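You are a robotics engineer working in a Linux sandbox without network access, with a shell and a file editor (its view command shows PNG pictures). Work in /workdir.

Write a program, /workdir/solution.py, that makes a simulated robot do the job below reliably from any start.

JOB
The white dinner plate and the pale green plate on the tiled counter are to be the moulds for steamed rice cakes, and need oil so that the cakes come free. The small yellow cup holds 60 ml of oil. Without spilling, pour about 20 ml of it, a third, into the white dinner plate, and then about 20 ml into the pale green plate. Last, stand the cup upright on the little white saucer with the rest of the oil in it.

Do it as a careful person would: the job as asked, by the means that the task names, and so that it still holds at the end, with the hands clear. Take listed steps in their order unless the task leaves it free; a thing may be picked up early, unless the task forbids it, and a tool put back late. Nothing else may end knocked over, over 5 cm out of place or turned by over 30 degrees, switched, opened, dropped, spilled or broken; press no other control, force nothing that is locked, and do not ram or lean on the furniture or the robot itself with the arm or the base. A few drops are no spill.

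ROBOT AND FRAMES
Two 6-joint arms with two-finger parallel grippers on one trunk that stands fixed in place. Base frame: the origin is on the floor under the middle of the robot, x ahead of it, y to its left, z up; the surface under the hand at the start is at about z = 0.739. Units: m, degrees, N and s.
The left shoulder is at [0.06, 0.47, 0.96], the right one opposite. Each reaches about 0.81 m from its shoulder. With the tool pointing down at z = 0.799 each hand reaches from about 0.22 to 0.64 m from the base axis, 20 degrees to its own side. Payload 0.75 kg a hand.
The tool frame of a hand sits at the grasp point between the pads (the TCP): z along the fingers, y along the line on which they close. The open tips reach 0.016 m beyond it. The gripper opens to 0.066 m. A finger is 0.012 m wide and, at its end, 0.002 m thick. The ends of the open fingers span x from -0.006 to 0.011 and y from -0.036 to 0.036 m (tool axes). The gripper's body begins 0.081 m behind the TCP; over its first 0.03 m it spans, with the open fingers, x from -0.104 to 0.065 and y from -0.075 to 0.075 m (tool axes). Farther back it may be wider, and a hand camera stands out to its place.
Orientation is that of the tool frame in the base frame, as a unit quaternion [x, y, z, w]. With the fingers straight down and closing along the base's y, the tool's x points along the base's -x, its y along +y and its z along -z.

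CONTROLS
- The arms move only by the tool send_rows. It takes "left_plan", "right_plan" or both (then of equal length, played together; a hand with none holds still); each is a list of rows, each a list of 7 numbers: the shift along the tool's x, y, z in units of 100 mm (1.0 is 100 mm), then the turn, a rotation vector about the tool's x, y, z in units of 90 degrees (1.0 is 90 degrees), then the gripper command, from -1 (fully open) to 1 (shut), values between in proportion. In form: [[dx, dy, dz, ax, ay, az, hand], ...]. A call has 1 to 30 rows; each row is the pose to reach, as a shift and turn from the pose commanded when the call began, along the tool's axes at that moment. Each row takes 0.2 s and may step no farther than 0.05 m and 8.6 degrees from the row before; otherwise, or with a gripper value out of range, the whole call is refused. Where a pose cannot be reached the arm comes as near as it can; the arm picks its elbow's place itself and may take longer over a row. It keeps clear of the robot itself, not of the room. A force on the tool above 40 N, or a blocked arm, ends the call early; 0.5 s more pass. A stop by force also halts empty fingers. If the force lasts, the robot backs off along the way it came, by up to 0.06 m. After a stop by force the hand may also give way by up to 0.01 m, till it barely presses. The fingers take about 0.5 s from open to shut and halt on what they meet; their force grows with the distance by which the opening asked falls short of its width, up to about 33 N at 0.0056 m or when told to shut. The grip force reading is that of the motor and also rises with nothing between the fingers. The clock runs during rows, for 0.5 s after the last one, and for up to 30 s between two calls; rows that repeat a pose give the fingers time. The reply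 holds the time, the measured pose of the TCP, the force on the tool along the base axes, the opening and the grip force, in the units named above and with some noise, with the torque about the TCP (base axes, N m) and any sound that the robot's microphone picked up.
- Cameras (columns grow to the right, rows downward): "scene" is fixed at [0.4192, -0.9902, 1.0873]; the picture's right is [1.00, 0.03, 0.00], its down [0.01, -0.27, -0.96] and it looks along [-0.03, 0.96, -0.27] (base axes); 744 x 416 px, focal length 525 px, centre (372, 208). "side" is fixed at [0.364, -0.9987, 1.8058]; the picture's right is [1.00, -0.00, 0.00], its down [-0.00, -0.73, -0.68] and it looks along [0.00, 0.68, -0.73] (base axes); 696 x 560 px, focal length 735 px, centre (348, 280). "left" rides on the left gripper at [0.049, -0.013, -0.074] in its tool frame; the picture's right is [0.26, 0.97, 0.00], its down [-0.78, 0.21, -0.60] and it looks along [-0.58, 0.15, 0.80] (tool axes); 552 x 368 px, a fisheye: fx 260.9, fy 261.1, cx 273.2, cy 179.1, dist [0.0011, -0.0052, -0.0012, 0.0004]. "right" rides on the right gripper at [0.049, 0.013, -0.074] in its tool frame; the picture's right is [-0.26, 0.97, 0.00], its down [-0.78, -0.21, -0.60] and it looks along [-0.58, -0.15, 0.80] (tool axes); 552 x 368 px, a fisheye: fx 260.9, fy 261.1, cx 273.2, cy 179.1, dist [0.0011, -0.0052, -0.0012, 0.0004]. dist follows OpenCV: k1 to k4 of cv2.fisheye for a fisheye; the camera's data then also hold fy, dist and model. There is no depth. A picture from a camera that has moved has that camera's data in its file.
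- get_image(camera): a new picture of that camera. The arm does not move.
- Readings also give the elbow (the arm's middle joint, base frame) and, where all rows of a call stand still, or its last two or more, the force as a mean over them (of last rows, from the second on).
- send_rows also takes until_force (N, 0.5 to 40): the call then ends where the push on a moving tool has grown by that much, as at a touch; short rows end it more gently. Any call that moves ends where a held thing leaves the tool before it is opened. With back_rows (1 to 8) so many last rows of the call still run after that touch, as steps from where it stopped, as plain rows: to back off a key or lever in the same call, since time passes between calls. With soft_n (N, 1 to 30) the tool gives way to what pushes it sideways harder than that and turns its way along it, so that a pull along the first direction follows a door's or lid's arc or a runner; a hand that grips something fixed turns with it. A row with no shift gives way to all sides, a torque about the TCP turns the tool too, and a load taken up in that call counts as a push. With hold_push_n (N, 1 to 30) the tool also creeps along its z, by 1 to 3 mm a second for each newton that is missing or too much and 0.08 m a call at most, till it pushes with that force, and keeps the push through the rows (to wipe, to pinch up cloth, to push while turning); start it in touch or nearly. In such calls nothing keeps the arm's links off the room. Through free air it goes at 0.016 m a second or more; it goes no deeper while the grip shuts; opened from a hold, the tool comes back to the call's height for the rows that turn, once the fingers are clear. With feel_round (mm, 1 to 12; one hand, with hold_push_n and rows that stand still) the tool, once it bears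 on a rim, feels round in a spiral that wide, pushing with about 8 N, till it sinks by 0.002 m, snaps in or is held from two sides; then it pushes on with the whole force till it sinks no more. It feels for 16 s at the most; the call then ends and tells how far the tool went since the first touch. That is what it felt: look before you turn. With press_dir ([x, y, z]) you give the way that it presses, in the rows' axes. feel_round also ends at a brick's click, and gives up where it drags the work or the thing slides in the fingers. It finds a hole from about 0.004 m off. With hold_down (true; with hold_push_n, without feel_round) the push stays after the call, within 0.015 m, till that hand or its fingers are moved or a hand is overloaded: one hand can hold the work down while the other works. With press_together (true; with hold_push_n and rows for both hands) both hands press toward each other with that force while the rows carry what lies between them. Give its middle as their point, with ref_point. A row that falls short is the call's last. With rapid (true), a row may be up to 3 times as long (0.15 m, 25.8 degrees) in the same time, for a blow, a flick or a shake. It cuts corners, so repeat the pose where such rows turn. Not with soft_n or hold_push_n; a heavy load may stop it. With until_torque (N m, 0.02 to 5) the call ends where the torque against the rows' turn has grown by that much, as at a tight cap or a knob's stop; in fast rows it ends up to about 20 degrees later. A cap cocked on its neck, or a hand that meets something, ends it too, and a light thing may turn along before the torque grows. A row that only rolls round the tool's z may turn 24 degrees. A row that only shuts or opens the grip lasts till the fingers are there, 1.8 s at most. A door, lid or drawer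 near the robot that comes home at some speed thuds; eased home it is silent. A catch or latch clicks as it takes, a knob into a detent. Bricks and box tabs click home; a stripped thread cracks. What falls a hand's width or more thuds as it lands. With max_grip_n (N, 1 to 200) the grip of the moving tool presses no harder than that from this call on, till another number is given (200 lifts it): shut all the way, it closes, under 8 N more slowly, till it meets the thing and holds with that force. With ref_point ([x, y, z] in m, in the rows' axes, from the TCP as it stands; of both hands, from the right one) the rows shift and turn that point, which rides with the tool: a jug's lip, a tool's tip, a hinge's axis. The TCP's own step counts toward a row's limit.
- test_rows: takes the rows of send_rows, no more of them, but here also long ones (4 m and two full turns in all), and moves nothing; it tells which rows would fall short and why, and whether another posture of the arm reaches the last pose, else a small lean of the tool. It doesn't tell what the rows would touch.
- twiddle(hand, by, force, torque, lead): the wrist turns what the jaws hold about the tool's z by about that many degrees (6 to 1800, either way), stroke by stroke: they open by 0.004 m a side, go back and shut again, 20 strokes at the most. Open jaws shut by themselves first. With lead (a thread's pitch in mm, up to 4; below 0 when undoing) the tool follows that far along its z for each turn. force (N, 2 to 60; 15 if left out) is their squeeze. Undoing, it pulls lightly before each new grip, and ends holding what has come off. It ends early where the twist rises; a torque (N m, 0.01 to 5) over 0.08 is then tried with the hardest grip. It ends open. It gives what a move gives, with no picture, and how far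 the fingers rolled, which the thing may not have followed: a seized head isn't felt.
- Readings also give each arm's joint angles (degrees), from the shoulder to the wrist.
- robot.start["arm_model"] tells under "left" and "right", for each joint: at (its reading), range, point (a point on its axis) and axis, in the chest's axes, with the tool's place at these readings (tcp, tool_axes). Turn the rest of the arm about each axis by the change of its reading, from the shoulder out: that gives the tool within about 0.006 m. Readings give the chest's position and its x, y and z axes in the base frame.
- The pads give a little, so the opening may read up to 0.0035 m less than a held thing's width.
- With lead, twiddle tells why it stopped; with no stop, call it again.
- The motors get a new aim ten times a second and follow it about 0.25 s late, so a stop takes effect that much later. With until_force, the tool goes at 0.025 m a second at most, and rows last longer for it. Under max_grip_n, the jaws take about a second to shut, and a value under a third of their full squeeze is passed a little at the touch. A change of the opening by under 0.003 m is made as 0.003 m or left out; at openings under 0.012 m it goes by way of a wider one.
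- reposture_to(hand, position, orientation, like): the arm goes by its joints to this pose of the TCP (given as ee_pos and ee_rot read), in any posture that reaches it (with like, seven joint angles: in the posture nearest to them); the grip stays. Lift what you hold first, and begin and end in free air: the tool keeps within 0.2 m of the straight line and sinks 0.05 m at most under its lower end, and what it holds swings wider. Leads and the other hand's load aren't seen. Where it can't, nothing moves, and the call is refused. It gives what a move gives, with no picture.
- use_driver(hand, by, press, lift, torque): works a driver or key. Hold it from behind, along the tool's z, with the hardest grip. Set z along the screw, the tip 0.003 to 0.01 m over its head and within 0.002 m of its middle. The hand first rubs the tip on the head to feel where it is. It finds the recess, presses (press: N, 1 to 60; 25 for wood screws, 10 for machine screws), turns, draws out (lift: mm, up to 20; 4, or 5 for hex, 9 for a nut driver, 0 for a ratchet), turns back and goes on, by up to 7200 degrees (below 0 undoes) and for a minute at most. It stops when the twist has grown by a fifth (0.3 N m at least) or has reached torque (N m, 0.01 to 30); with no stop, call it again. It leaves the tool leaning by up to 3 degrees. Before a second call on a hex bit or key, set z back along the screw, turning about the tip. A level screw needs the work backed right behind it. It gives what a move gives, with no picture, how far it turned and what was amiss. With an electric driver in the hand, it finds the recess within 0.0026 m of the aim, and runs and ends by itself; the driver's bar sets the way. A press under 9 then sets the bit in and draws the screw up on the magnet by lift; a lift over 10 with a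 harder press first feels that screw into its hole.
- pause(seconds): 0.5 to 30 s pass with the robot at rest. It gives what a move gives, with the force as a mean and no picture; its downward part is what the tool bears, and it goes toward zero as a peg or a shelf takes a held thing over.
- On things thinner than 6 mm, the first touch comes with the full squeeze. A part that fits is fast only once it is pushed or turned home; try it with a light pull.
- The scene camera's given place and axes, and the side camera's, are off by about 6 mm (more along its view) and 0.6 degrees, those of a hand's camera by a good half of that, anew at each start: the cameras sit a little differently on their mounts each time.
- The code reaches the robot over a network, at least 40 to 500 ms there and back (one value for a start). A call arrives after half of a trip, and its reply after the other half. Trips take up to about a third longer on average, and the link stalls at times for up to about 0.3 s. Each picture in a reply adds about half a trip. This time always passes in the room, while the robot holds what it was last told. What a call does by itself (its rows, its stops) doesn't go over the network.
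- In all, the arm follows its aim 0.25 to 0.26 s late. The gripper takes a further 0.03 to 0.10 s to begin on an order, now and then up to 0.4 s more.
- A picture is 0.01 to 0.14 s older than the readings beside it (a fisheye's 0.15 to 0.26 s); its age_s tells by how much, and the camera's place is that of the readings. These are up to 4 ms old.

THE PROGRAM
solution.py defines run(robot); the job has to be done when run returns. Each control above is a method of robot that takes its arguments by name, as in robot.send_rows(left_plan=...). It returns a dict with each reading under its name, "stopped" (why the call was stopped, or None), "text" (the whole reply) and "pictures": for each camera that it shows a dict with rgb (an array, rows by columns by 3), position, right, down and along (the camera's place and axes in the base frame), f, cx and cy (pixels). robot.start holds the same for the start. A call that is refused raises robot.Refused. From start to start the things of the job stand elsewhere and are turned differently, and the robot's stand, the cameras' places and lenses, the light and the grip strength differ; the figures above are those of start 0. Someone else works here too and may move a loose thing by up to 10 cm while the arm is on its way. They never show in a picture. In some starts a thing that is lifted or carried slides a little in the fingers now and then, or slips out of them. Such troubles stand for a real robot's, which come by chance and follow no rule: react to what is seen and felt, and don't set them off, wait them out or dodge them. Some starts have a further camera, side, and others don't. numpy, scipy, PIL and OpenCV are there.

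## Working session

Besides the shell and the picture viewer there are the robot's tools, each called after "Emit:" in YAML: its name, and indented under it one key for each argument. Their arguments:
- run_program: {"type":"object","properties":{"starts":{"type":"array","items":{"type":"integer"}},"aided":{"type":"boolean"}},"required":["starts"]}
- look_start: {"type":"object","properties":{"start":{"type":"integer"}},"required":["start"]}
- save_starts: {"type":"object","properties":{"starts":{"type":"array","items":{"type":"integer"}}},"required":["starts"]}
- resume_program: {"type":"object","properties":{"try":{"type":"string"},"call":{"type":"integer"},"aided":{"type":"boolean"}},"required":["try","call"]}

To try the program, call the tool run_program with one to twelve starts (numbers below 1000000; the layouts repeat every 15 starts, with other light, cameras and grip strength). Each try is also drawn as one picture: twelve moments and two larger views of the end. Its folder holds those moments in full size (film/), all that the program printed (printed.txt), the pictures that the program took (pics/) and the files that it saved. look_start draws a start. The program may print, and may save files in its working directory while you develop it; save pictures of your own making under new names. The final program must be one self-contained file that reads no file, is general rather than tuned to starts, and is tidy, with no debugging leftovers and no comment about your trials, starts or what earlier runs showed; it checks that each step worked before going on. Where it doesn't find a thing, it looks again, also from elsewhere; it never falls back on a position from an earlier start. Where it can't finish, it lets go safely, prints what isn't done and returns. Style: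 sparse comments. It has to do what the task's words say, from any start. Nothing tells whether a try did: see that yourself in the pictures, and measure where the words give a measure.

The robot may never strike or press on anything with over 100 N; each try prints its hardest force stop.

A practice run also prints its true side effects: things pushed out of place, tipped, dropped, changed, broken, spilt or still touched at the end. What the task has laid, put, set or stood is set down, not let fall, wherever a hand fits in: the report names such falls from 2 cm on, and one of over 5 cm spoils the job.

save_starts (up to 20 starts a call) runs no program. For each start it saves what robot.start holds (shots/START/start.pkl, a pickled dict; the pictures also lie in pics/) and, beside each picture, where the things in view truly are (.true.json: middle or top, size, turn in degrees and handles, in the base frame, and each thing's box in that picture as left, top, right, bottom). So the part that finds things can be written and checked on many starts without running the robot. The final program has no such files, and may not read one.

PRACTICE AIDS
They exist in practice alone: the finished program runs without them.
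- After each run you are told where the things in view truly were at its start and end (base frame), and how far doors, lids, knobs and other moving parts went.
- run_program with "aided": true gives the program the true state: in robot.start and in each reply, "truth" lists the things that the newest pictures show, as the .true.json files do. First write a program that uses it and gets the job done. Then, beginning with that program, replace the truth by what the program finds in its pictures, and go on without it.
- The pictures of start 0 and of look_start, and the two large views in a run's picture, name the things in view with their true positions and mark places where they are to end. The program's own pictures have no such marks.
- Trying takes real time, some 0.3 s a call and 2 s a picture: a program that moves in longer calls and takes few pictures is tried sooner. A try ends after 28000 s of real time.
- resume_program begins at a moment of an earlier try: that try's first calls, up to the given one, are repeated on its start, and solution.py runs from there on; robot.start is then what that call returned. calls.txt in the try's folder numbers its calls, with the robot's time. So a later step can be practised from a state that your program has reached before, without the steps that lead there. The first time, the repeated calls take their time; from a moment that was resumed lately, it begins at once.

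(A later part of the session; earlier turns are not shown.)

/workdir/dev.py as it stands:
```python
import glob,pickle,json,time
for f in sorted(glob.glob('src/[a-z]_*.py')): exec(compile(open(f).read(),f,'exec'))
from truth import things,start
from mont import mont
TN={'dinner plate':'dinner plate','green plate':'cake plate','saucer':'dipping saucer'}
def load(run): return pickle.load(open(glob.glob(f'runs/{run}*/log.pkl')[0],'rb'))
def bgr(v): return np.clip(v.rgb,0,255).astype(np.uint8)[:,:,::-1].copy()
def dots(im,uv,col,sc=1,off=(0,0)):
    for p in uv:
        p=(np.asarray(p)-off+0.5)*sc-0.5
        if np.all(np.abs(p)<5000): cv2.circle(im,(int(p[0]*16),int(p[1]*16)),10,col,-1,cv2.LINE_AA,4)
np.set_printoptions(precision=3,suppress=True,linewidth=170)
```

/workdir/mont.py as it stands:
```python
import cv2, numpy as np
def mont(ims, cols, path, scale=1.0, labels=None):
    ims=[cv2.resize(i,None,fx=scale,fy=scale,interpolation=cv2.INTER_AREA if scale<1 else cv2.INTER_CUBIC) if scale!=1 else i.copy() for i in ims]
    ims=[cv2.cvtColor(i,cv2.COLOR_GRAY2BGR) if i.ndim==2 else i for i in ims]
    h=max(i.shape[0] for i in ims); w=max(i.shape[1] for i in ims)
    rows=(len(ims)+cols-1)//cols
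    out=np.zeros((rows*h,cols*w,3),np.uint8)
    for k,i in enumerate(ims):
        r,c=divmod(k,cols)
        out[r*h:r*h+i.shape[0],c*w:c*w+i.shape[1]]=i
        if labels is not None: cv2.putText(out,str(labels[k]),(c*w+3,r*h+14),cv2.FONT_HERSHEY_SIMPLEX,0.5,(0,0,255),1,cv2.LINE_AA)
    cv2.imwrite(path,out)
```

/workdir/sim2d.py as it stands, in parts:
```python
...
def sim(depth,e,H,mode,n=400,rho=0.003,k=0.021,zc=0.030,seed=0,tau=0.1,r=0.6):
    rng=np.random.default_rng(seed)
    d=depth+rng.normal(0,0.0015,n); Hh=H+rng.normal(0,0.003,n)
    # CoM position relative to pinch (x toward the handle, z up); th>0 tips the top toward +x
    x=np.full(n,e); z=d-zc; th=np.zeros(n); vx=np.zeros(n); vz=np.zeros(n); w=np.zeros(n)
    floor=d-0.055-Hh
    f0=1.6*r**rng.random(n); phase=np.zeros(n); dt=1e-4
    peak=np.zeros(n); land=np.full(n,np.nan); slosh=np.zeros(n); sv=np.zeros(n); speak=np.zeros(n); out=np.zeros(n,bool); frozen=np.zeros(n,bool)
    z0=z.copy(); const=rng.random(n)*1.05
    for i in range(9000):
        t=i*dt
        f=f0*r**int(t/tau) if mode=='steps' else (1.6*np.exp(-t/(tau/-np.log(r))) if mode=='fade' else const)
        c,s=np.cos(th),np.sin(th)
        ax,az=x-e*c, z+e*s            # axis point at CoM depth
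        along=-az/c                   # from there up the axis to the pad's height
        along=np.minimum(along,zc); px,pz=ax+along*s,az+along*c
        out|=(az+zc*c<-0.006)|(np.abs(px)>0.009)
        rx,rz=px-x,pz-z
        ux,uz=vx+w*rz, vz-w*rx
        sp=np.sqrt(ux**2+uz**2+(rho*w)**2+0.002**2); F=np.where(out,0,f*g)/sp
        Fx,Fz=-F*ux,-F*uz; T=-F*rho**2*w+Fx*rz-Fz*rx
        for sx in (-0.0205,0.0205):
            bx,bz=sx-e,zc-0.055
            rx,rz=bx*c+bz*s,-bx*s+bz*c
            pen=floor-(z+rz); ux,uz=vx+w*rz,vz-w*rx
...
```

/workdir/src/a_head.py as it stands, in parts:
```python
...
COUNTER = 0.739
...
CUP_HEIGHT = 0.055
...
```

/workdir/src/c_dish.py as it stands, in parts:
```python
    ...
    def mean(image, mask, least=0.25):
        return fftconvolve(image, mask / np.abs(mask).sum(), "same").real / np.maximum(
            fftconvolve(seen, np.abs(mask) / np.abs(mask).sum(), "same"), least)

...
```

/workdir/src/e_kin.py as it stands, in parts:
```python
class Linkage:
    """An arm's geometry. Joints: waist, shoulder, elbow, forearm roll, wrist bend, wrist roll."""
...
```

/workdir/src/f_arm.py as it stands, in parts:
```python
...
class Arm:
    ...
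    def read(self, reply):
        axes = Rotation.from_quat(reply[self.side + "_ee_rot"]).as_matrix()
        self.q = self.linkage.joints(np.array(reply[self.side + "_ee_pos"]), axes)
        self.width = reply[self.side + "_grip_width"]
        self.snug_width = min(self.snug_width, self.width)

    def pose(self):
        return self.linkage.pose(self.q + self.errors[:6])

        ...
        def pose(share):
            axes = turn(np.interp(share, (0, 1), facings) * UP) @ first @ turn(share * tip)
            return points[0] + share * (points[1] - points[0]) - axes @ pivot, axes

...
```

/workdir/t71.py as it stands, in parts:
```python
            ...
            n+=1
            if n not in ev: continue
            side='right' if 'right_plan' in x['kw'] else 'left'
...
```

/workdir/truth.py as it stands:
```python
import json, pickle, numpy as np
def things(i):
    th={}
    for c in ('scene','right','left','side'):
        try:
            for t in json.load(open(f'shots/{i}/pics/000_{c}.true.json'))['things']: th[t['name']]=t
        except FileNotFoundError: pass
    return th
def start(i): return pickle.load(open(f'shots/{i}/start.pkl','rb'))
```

```bash
cd /workdir && sed -i 's/if n not in ev: continue/if n-OFF not in ev: continue/; s/ev\[n\]/ev[n-OFF]/g; s/^rows=\[\]/rows=[]; OFF=int(sys.argv[1]=="021")/' t71.py && python3 t71.py 021 | cut -c1-8,9-45,62-130; cat > t72.py <<'E'
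import pickle,sys,glob,numpy as np
from dev import *
rows=[]
for d in sorted(x for g in sys.argv[1:] for x in glob.glob(f'runs/{g}_*')):
    L=pickle.load(open(d+'/log.pkl','rb')); out=[]
    for x in L:
        if x['kind']=='look' and x['hold'] is not None and 'small cup' in x['truth']:
            i=int(d.split('start')[1])%15; K=Linkage(start(i)['arm_model'][x['side']],np.array([0,0,.96]))
            p,R=K.pose(x['q']+x['errors'][:6]); z=(p+R@x['hold'][0])[2]-COUNTER-CUP_HEIGHT
            t=x['truth']['small cup']; tz=t['centre'][2]-0.7665
            s=f"{z*1e3:.0f}/{tz*1e3:.0f}"
            if not out or out[-1]!=s: out.append(s); rows.append((z,tz))
    print(d[9:],' '.join(out))
r=np.array(rows)*1e3; e=r[:,1]-r[:,0]; e=e[np.abs(e)<12]; print(e.mean(),e.std(),np.percentile(e,[1,5,50,95,99]))
E
python3 t72.py 022
```

```text
start23  1E slid 25 tilt 5 dw 2.3 lost -0.3   call+1       hand x  2 y -5 z 33 cup x   2 y  -7 yaw   1 w 0.0503 f 
start15  26E slid 28 tilt 0 dw 1.9 lost -0.2  call+1       hand x -0 y  3 z 32 cup x   0 y   3 yaw   0 w 0.0502 f 
start61  7E slid 30 tilt 3 dw 1.8 lost -0.1   call+1       hand x -1 y  3 z 33 cup x  -0 y   1 yaw   0 w 0.0499 f 
start15  18B slid 18 tilt 0 dw 1.3 lost -0.0  call+1       hand x -1 y -1 z 31 cup x  -1 y  -1 yaw   0 w 0.0494 f 
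start15  2E slid 23 tilt 2 dw 1.7 lost 0.0    call+1       hand x -1 y  0 z 32 cup x  -2 y   1 yaw  -1 w 0.05 f 24
start19  16E slid 31 tilt 0 dw 2.0 lost 0.0   call+1       hand x  1 y -1 z 34 cup x  -2 y  -1 yaw   0 w 0.0501 f 
start62  16B slid 26 tilt 10 dw 1.6 lost -0.0 call+1       hand x  0 y  2 z 31 cup x  -2 y   1 yaw   0 w 0.0496 f 
start26  10B slid 28 tilt 3 dw 1.8 lost 0.1   call+1       hand x -2 y  1 z 31 cup x  -5 y   1 yaw  -1 w 0.0502 f 
start61  3C slid 33 tilt 6 dw 1.8 lost 0.1    call+1       hand x -0 y  1 z 35 cup x  -5 y  -1 yaw   2 w 0.0505 f 
start15  25C slid 23 tilt 0 dw 1.6 lost 0.2   call+1       hand x -1 y -1 z 32 cup x  -0 y  -1 yaw   0 w 0.0502 f 
start44  11E slid 15 tilt 1 dw 1.1 lost 0.2   call+1       hand x -1 y -1 z 33 cup x  -4 y  -0 yaw   1 w 0.0493 f 
start62  22C slid 17 tilt 0 dw 1.3 lost 0.2   call+1       hand x -1 y -0 z 36 cup x  -0 y  -0 yaw   0 w 0.0499 f 
start15  9E OUT tilt 0 lost 0.4               call+1 row 6 hand x -1 y  2 z 36 cup x   2 y  27 yaw  11 w 0.0 f 19.
start26  9E OUT tilt 0 lost 0.4               call+1 row 6 hand x -2 y  1 z 41 cup x -10 y   3 yaw   6 w 0.0 f 19.
start15  7B slid 34 tilt 18 dw 1.9 lost 0.7   call+1       hand x  0 y  1 z 32 cup x  -2 y   2 yaw   3 w 0.0502 f 
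start63  20E slid 5 tilt 5 dw 1.0 lost 0.7    call+1       hand x -0 y  0 z 33 cup x   0 y   0 yaw  -1 w 0.049 f 1
start25  0B slid 29 tilt 15 dw 2.0 lost 1.1   call+1       hand x  1 y -1 z 32 cup x  -4 y  -1 yaw  -1 w 0.0498 f 
start15  8C slid 28 tilt 17 dw 1.4 lost 1.3   call+1       hand x -0 y -1 z 32 cup x  -4 y  -1 yaw   2 w 0.05 f 9.
start18  13C slid 35 tilt 19 dw 2.0 lost 1.9  call+1       hand x -0 y -2 z 34 cup x  -6 y  -3 yaw  -2 w 0.0504 f 
start31  19C slid 31 tilt 11 dw 1.7 lost 1.9  call+1       hand x -0 y  2 z 34 cup x  -0 y   2 yaw   1 w 0.0503 f 
start31  12B slid 30 tilt 19 dw 1.7 lost 2.1  call+1       hand x -0 y  2 z 34 cup x  -5 y   2 yaw   0 w 0.05 f 32
start18  22E slid 22 tilt 23 dw 2.4 lost 3.6  call+1       hand x -1 y  0 z 36 cup x  -2 y  -0 yaw  -2 w 0.0504 f 
start25  11C OUT tilt 0 lost 5.9              call+2 row 5 hand x -1 y -3 z 12 cup x  17 y  -4 yaw -22 w 0.0322 f 
start63  27B slid 34 tilt 26 dw 1.9 lost 7.5  call+1       hand x  4 y  2 z 37 cup x  -3 y   3 yaw  -2 w 0.0499 f 
start23  25B slid 34 tilt 28 dw 1.5 lost 8.5  call+1       hand x  1 y  3 z 34 cup x  -4 y   3 yaw   2 w 0.0495 f 
start62  29E OUT tilt 0                       call+1       hand x -0 y -2 z 34 cup x   1 y  -4 yaw   0 w 0.0502 f 
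start67  0E slid 29 tilt 13 dw 1.9            call+1       hand x -0 y  1 z 32 cup x  -1 y  -1 yaw  -2 w 0.0501 f 
start10 36/34 36/35 37/35 37/34 37/35 32/29 35/34 36/35 37/36 31/30 38/38 33/32 37/37
start12 34/4 33/34 33/33 32/33 35/32 37/35 33/32 32/32 33/33 36/34 32/30 38/38 35/32
start13 35/34 36/35 35/33 34/31 35/35 36/35 36/34 38/35 32/29 39/37 36/33
start15 37/36 38/36 38/37 35/33 35/32 31/29 40/39 40/40 41/40 37/36 36/35 38/35 33/30 36/37 37/38
start2 40/37 31/29 37/35 35/33 37/34 32/29 37/36 37/37 35/30 36/34 34/32 36/36 35/37
start3 36/36 37/36 35/35 33/31 34/31 32/29 36/37 39/38 35/33 37/34 34/31 34/34 35/35
start5 32/32 33/32 34/34 35/34 34/33 38/37 32/31 38/8 38/33 39/8 40/38 41/39 37/35 37/40 42/40 36/33 37/35 31/28 40/16 37/37 36/34
start6 30/30 31/30 35/34 36/35 36/10 31/30 39/38 34/34 32/32 34/32 34/31 34/34 34/35 39/39 37/37 38/39 31/32 35/36 36/38
start61 35/34 35/35 38/5
start67 36/35 37/35 37/36 37/7 34/29 39/38 36/35 32/30 33/30 31/28 40/38 40/39 38/36 37/34 32/29 35/34 36/36
start8 33/33 34/34 35/34 36/34 32/30 36/35 37/36 37/35 39/37 38/36 39/36 31/29 36/36 34/33
start9 37/37 38/37 33/31 37/32 36/32 34/31 34/30 34/29 33/34 34/34 36/36 37/35 30/30 37/38 36/37
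-1.8323516104299749 1.3926446128071357 [-5.22  -3.855 -1.768  0.382  1.549]
```

```bash
cd /workdir && cat > t73.py <<'E'
import sys,glob,re,numpy as np
D=[];Z=[]
for d in sorted(x for g in sys.argv[1:] for x in glob.glob(f'runs/{g}_*')):
    L=open(d+'/trace.txt').read().split('\n'); last=None; first=False; mv=None
    for l in L:
        if ' pic ' in l: mode=l.split()[5]
        if 'move' in l: mv=l
        if 'in hand' in l and 'None' not in l:
            a=[np.array(x.split(),float) for x in re.findall(r'\[([^\]]*)\]',l)]
            dep=lambda m,ax:(m-[4,0,10])@np.array([*np.radians(ax),-np.sqrt(1-np.sum(np.radians(ax)**2))])
            if mode=='close_on': last=dep(a[0],a[1]); first=True
            elif mode=='watch' and first:
                first=False; D.append((last,dep(a[2],a[3]),dep(a[0],a[1]),float(re.findall(r'err \[([^\]]*)\]',mv)[0].split()[2])))
D=np.array(D); D=D[np.abs(D[:,2]-D[:,1])<5]
print(len(D),'seen before, after grip, after lift, lift err: mean',D.mean(0).round(1),'sd',D.std(0).round(1),'min',D.min(0).round(1),'max',D.max(0).round(1))
print('sink',(D[:,1]-D[:,0]).mean().round(1),(D[:,1]-D[:,0]).std().round(1), 'corr lift err', np.corrcoef(D[:,3],D[:,2])[0,1].round(2))
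E
python3 t73.py 022 025; python3 - <<'E'
import pickle,glob,numpy as np
from dev import *
E=[]
for d in sorted(glob.glob('runs/025_*')):
    L=pickle.load(open(d+'/log.pkl','rb')); i=int(d.split('start')[1])%15; out=[]
    for x in L:
        if x['kind']=='move' and x['loaded'] and x['learn']:
            K=Linkage(start(i)['arm_model'][x['side']],np.array([0,0,.96]))
            a,b,c=K.pose(x['path'][0])[0],K.pose(x['path'][-1])[0],K.pose(x['q'])[0]
            if 0.015<np.linalg.norm((b-a)[:2])<0.05 and abs(b[2]-a[2])<0.015: out.append((c-b)[2]*1e3)
    E+=out; print(d[9:],np.round(out).astype(int).tolist())
print(np.mean(E),np.std(E),np.percentile(E,[1,5,50,95,99]))
E
```

```text
75 seen before, after grip, after lift, lift err: mean [30.5 31.7 31.8  0.8] sd [2.2 3.1 3.  2.1] min [24.9 25.7 25.8 -4.7] max [34.8 38.9 38.6  5. ]
sink 1.1 1.8 corr lift err 0.07
start75 [1, 1, 1, 0, 0, 0, 1, -1, -1, 0, -1, 0, -1, -1, -1, -2, 0, 1, 0, 0, -1, 0, 1, 0, 0, 0, 0, 0, 2, 2, 0, 1, 1, 1]
start76 [-1, 0, 0, 0, 0, 0, 1, 0, 0, 0, 0, 0, 0, 0, -1, 3, 1, 1, 0, 0, 0, 0, -1, -1, -1, -1, 0, -1, 0, 0, 0, 0]
start77 [-2, -1, -4, 2, 1, 0, -1, -1, -1, -1, -1, -1, 0, 2, 3, 2, 1, 0, 1, -1, 1, -1, 1, -1, 0, -2, -2, -1, 0, 0, -1, -2, 0]
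start78 [2, 1, 0, 0, 0, 0, 0, 0, -1, 0, 0, 0, 1, 0, -1, 0, 0, 0, -2, -1, 1, 1, 0, 0, 0, 0, -1, 1, 1, 0, -1, 0, 1, -1, -1, 2, -4, -1, 0, -2]
start79 [-3, -2, 3, 1, 0, 0, 0, -1, -1, 0, 0, -1, -1, -2, 3, 2, 2, 0, 0, 0, 1, -2, 0, 0, 0, 0, 0, -1, -1]
start80 [2, 1, 1, 0, 0, 0, 0, 0, 0, 0, 0, 0, -1, 3, 1, 0, 1, 0, 0, 0, -1, 0, -1, 0, -1, 0, 0, -2, -1, -3, 0]
start81 [-2, -1, 2, -3, -1, 6, 3, 1, 0, 1, 0, -2, 0, 0, 0, 0, 2, 1, 2, 1, 0, 0, 0, 0, 0, -3, 0, 0, -1, 0, -1, -1, 0, 0, -2, -2, -2, -1, -3]
start82 [1, -1, 0, 1, 0, -1, 0, -1, -1, -1, -1, 1, 0, 0, 1, 0, 0, 1, -1, 1, 0, 0, 0, 0, -2, -1, -1, -1, -1, 0]
start83 [4, 2, 2, 0, 0, 0, -1, -1, 0, -1, -1, -1, 0, 2, 2, 1, 0, 0, 0, -1, -1, 0, -1, 1, 0, 0, 2, 1, -1]
start84 [-3, -7, 4, -1, 5, 2, 1, -1, 0, 1, 0, 3, 2, 1, 0, -1, 0, 1, 0, 2, -1, -1, 0, 1, 1, 0, 0, 0, 0, 0, 1, 0, -1, 0, -2, -1, -1, -1, 0, 0, 0, -1]
start85 [4, 3, 1, -1, 0, 0, -1, 0, -2, 0, 0, -1, -1, 0, -1, -1, -1, 0, 0, -1, 0, 0, 1, 0, 0, -1, 0, 1, 0, -1, 0, -1]
start86 []
-0.07361543606908731 1.2634533606071336 [-3.391 -1.833 -0.122  1.985  3.579]
```

```bash
cd /workdir && python3 - <<'E'
import pickle,glob,numpy as np
rows=[]
for d in sorted(glob.glob('runs/025_*')+glob.glob('runs/022_*')):
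    L=[x for x in pickle.load(open(d+'/log.pkl','rb')) if x['kind']=='call' and x['name']=='send_rows']
    for i,x in enumerate(L[:-2]):
        if x['kw'].get('max_grip_n')==3:
            s='right' if 'right_plan' in x['kw'] else 'left'
            a,b,c=[np.array(L[j]['reply'][s+'_ee_pos'])*1e3 for j in (i-1,i,i+1)]
            P=np.array(L[i-1]['kw'][s+'_plan'])
            rows.append((len(P),P[-1,2]*100,(b-a)[2],(c-b)[2],np.linalg.norm((b-a)[:2]),np.linalg.norm(L[i-1]['reply'][s+'_ft_force'])))
r=np.array(rows); np.set_printoptions(precision=1,suppress=True,linewidth=150)
for name,m in (('long',r[:,1]>30),('short',r[:,1]<=30)):
    print(name,m.sum(),'A->B dz',np.sort(r[m,2]),'\n  B->C',np.abs(r[m,3]).max())
E
grep -h -A4 "CLOSE ON" runs/025_start8[0-3]/trace.txt | grep "move\|in hand" | cut -c1-190 | sed 's/\.0\b//g' | head -36
```

```text
long 55 A->B dz [-5.4 -4.7 -4.3 -4.  -3.9 -3.7 -3.6 -3.5 -3.3 -3.2 -3.2 -3.2 -3.2 -2.8 -2.6 -2.6 -2.5 -2.5 -2.4 -2.3 -2.2 -2.  -1.9 -1.9 -1.9 -1.8 -1.3 -1.2 -1.2
 -1.1 -1.1 -1.  -1.  -0.9 -0.8 -0.8 -0.5 -0.4 -0.3 -0.2 -0.2 -0.2 -0.1 -0.1 -0.1  0.   0.1  0.1  0.2  0.4  0.5  0.5  0.6  0.6  0.9] 
  B->C 0.3000000000001819
short 27 A->B dz [-4.5 -3.4 -3.  -2.8 -2.  -1.8 -1.6 -0.9 -0.8 -0.6 -0.5 -0.5 -0.5 -0.2  0.   0.   0.1  0.2  0.5  0.6  0.8  0.9  1.   1.   1.1  1.3  1.4] 
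  B->C 2.900000000000091
  9   19.9   move right n=7 to [382 57 775] err [1.8 -0.2 0.4] [-0.1 -0.4 0.1] q [57 18 35 3 63 -21] lead [0.2 -0.4 0 -0.2 -0.6 0.2] w 0.0661
 10   19.9     in hand ('[-0.1 2.3 -19.7]', '[-11.8 0.1]') guess [-2 1.7 -19.6] [-11.9 -0.4]
 13   27.1   move right n=7 to [383 60 809] err [1.2 -1.1 0] [-0.4 -0.3 0.2] q [58 20 33 2 67 -20] lead [-0 2.8 0.2 -0.1 -0.2 0.2] w 0.0481
 55  110.9   move left n=7 to [398 32 774] err [0.7 -0.5 2.2] [-0.5 -0.3 0.2] q [-53 26 50 -0 67 -49] lead [0.1 -0.9 -0.1 -0.2 0.2 0.3] w 0.0661
 56  110.9     in hand ('[4.8 0.6 -19.1]', '[-0.1 -0.2]') guess [4.6 0.3 -19.8] [-0.3 -0.5]
 59  117.6   move left n=7 to [397 33 805] err [-0 1.2 -2] [0.1 0.2 0.2] q [-53 28 48 -0 71 -49] lead [-0 2.5 -0.2 -0.1 -0.1 0.3] w 0.0481
101  202.1   move left n=8 to [391 29 776] err [1.3 -0.1 0.7] [0 -0.2 -0.2] q [-58 33 66 15 47 -53] lead [0.1 -0.5 -0.2 -0.1 -0.4 -0.1] w 0.0661
102  202.1     in hand ('[-3.1 0.1 -17.9]', '[-15.8 0.1]') guess [-3 -0.2 -18.6] [-15.9 0.1]
105  208.5   move left n=7 to [394 28 811] err [0.5 -0.5 3.5] [-0 -0.1 0.2] q [-57 37 65 14 52 -52] lead [0.1 2.4 0 -0.2 -0.6 0.3] w 0.0484
  9   19.1   move left n=7 to [547 90 776] err [-1.1 -1.3 -0] [0.1 0 0.1] q [-37 21 41 -6 55 32] lead [0.1 -0.6 -0.6 0.3 -0.3 0.1] w 0.0659
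 10   19.1     in hand ('[-2.4 1.2 -18.5]', '[-15.5 0.2]') guess [-3.6 1.6 -19.1] [-15.7 0]
 13   26.2   move left n=7 to [548 87 810] err [1.2 0.2 0.6] [0 -0.3 0] q [-37 24 39 -6 59 31] lead [0.1 2.4 -0.5 0.3 0.3 -0.2] w 0.0493
 36   66.9   move right n=7 to [428 -34 773] err [-1.2 -0.6 -2.7] [-0.3 0.7 -0] q [50 20 39 -0 71 118] lead [-0.1 -0.1 1 -0 -1 -0.1] w 0.0659
 37   68   move right n=2 to [428 -34 773] err [0 -1.5 -5.8] [-0.4 0.3 0.1] q [50 20 39 -0 70 118] lead [0 2.3 1 -0.3 -0.7 0.1] w 0.0659
 38   69.3   move right n=3 to [428 -34 773] err [0 -2.2 -5.5] [-0.6 0.1 0.1] q [50 20 39 -1 70 118] lead [0.1 2.4 0.8 0 -0.6 0.2] w 0.0659
 39   70.6   move right n=3 to [428 -34 773] err [0.5 -0.5 -2.1] [-0 -0.1 -0.5] q [50 21 40 -0 70 118] lead [0.1 2.3 0.7 0.4 -0.3 -0.3] w 0.0659
 84  161.1   move left n=7 to [419 -29 775] err [-0.2 0.8 -0.7] [0.1 -0.1 0.1] q [-55 20 39 0 58 9] lead [-0.1 -0.6 -0.5 -0.2 -0.1 0.3] w 0.0657
 85  161.1     in hand ('[-2 -0.2 -20]', '[-11.5 0.5]') guess [-3.2 -0.2 -20.4] [-11.9 0.1]
 88  167.6   move left n=7 to [420 -30 809] err [-0.1 -1.8 1.4] [-0.1 -0.1 -0.1] q [-55 23 36 0 63 9] lead [0.1 2.9 0.3 -0.1 -0.2 0.1] w 0.0485
141  280.4   move left n=8 to [432 26 778] err [1.3 0.7 0.7] [-0.3 0.3 0.6] q [-63 25 55 49 57 -102] lead [-0 -0.4 0.1 0.5 -0.4 -0.1] w 0.0659
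142  280.4     in hand ('[-13 -0.1 -8.2]', '[-38.4 0.5]') guess [-12.1 -0.4 -11.6] [-36.6 -0.2]
145  286.8   move left n=7 to [435 27 811] err [1 -1.5 2] [-0.2 -0.4 -0.3] q [-63 29 56 49 58 -99] lead [-0 2.5 0.6 -0 0 -0] w 0.0485
  9   20   move right n=7 to [416 -41 774] err [-0.6 0.8 1] [-0.1 0.1 -0.1] q [52 24 46 -3 69 115] lead [-0.2 -0.1 1.2 0.3 -1 -0.2] w 0.0661
 10   20     in hand ('[3.6 0.2 -20.4]', '[0.2 -0.2]') guess [3 0.1 -21] [-0.1 -0.1]
 13   27.2   move right n=7 to [415 -41 806] err [1.2 0.2 1.7] [-0.1 -0.1 -0] q [52 27 45 -3 73 115] lead [-0.1 2.5 0.4 0.2 -0.5 0] w 0.0501
 32   58.6   move right n=7 to [414 -38 773] err [-0.5 1.5 1.8] [0.1 0.2 0.3] q [52 24 46 -3 69 -141] lead [0 -0.1 1.4 0.2 -1.2 -0.2] w 0.0655
 33   58.6     in hand ('[5.6 1.6 -20.8]', '[-0.2 0.1]') guess [4 1.6 -20.2] [-0.2 -0.2]
 36   65.3   move right n=7 to [412 -39 805] err [-0.5 -0.4 1.2] [0.2 -0 -0.2] q [52 28 47 -3 71 -140] lead [0 2.4 -0.1 0.3 -0.1 -0] w 0.0479
 76  141.4   move left n=7 to [376 2 774] err [0 -1 1.5] [-0.1 -0.1 0.2] q [-57 23 43 1 71 119] lead [-0 -0.2 1 -0.4 -0.8 0.3] w 0.0661
 77  141.4     in hand ('[5.4 -0.5 -20.5]', '[0.3 0.4]') guess [4 -0.9 -20.5] [0.1 0.1]
 80  147.4   move left n=7 to [376 1 808] err [0.1 -1 3.3] [-0.3 -0.2 -0.2] q [-57 26 43 1 74 119] lead [0 2.3 -0.3 -0.4 0.1 0.1] w 0.0482
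132  253.4   move right n=8 to [388 14 778] err [1.2 0.3 0.6] [-0.2 -0.4 -0] q [65 32 68 -42 37 75] lead [-0.2 -0.4 -0.2 0.8 -0.7 -0.6] w 0.0661
133  253.4     in hand ('[-8.5 -0.5 -14]', '[-30.8 0.1]') guess [-9.7 -0 -14.1] [-30.6 -0.3]
136  259.2   move right n=7 to [391 14 813] err [0.1 0.2 0.9] [-0.1 -0.3 0.5] q [65 36 68 -39 40 70] lead [-0 2 0.2 0.4 0.3 -0.2] w 0.0484
  9   22.4   move right n=7 to [423 -58 774] err [0.8 0.6 0.2] [0.1 0.1 -0] q [49 26 50 -0 67 58] lead [-0.1 -0.2 0.9 0.2 -0.8 -0.2] w 0.066
 10   22.4     in hand ('[4.9 -0.8 -21.3]', '[-0 -0.1]') guess [4.8 -0.7 -21.8] [0.1 0]
```

```bash
cd /workdir && sed -i 's/az+zc\*c<-0.006/az+zc*c<-0.0035/; s/Hh=H+rng.normal(0,0.003,n)/Hh=H+rng.normal(0,0.0025,n)/; s/range(9000)/range(6000)/' sim2d.py && python3 - <<'E'
from sim2d import *
for H in (0.035,0.027):
  for e in (0.0015,0.002):
    print('H',H,'e',e)
    for d in (20,24,26,28,30,32):
        l,p,o=sim(d/1000,e,H,'const',n=800)
        print('  ',d,'peak',np.percentile(p,[50,80,90,98]).round(0),'exit',o.mean().round(2),'>15',(p>15).mean().round(2),'risk',(np.maximum(0.3*o,np.clip((p-13)/8,0,1))).mean().round(2))
E
```

```text
H 0.035 e 0.0015
   20 peak [ 5.  7.  9. 11.] exit 0.96 >15 0.0 risk 0.29
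   24 peak [ 5.  9. 11. 14.] exit 0.95 >15 0.01 risk 0.29
   26 peak [ 5. 10. 13. 17.] exit 0.93 >15 0.05 risk 0.3
   28 peak [ 5. 11. 15. 20.] exit 0.86 >15 0.1 risk 0.31
   30 peak [ 5. 12. 17. 26.] exit 0.66 >15 0.14 risk 0.29
   32 peak [ 5. 14. 20. 33.] exit 0.42 >15 0.17 risk 0.26
H 0.035 e 0.002
   20 peak [ 5. 10. 12. 14.] exit 0.96 >15 0.01 risk 0.29
   24 peak [ 6. 12. 15. 19.] exit 0.96 >15 0.11 risk 0.32
   26 peak [ 6. 13. 17. 22.] exit 0.93 >15 0.15 risk 0.35
   28 peak [ 6. 15. 20. 27.] exit 0.84 >15 0.2 risk 0.36
   30 peak [ 7. 17. 23. 32.] exit 0.63 >15 0.23 risk 0.35
   32 peak [ 7. 19. 26. 40.] exit 0.41 >15 0.25 risk 0.32
H 0.027 e 0.0015
   20 peak [ 3.  7.  9. 11.] exit 0.87 >15 0.0 risk 0.26
   24 peak [ 4.  9. 11. 14.] exit 0.43 >15 0.01 risk 0.14
   26 peak [ 4. 10. 13. 17.] exit 0.2 >15 0.05 risk 0.09
   28 peak [ 4. 11. 15. 20.] exit 0.06 >15 0.1 risk 0.08
   30 peak [ 4. 12. 17. 26.] exit 0.01 >15 0.14 risk 0.11
   32 peak [ 4. 14. 20. 33.] exit 0.0 >15 0.17 risk 0.14
H 0.027 e 0.002
   20 peak [ 4. 10. 12. 14.] exit 0.86 >15 0.01 risk 0.26
   24 peak [ 5. 12. 15. 19.] exit 0.41 >15 0.11 risk 0.18
   26 peak [ 5. 13. 17. 22.] exit 0.18 >15 0.15 risk 0.16
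   28 peak [ 5. 15. 20. 27.] exit 0.05 >15 0.2 risk 0.17
   30 peak [ 6. 16. 23. 32.] exit 0.01 >15 0.22 risk 0.19
   32 peak [ 6. 18. 26. 40.] exit 0.02 >15 0.24 risk 0.21
```

```bash
cd /workdir && ls && wc -l src/*.py && cat build.sh && cat ed.py
```

```text
__pycache__
base.py
build.sh
cam.py
cv.py
dev.py
devlog.py
e1.py
e10.py
e2.py
e3.py
e4.py
e5.py
e6.py
e7.py
e8.py
e9.py
ed.py
exp1.py
exp2.py
exp3.py
exp_cycles.py
exp_gauge.py
exp_harm.py
exp_harm2.py
exp_move.py
exp_slide.py
exp_slip.py
fake.py
g44.pkl
g45.pkl
gauge_run.py
hb.pkl
hb.py
mm.py
mont.py
obs.pkl
pics
poses.pkl
rl.py
rows.pkl
runs
sets.py
shots
showlog.py
sim2d.py
solution.py
src
src_old1
src_old2
src_old3
src_old4
src_old5
start0
t1.py
t10.py
t11.py
t12.py
t13.py
t14.py
t15.py
t16.py
t17.py
t18.py
t19.py
t2.py
t20.py
t21.py
t22.py
t23.py
t3.py
t30.py
t31.py
t32.py
t33.py
t34.py
t35.py
t36.py
t4.py
t40.py
t41.py
t42.py
t43.py
t44.py
t45.py
t46.py
t5.py
t50.py
t51.py
t6.py
t60.py
t61.py
t62.py
t63.py
t7.py
t70.py
t71.py
t72.py
t73.py
t8.py
t9.py
tr.sh
truth.py
v
   80 src/a_head.py
  145 src/b_view.py
   84 src/c_dish.py
  152 src/d_cup.py
   44 src/e_kin.py
  221 src/f_arm.py
  112 src/g_chart.py
   24 src/h_oil.py
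  553 src/i_job.py
 1415 total
#!/bin/bash
# build.sh [final | extra files...]
cd /workdir
python3 - "$@" <<'PY'
import glob, sys
text = "\n\n\n".join(open(f).read().strip("\n") for f in sorted(glob.glob("src/*.py"))) + "\n"
if sys.argv[1:] != ["final"]:
    text += "".join(open(f).read() for f in [*sys.argv[1:], "devlog.py"])
open("solution.py", "w").write(text)
PY
python3 -m py_compile solution.py && wc -l solution.py
def sub(f,a,b):
    f='/workdir/src/'+f if '/' not in f else f
    s=open(f).read(); assert s.count(a)==1,(f,s.count(a),a); open(f,'w').write(s.replace(a,b,1))
```

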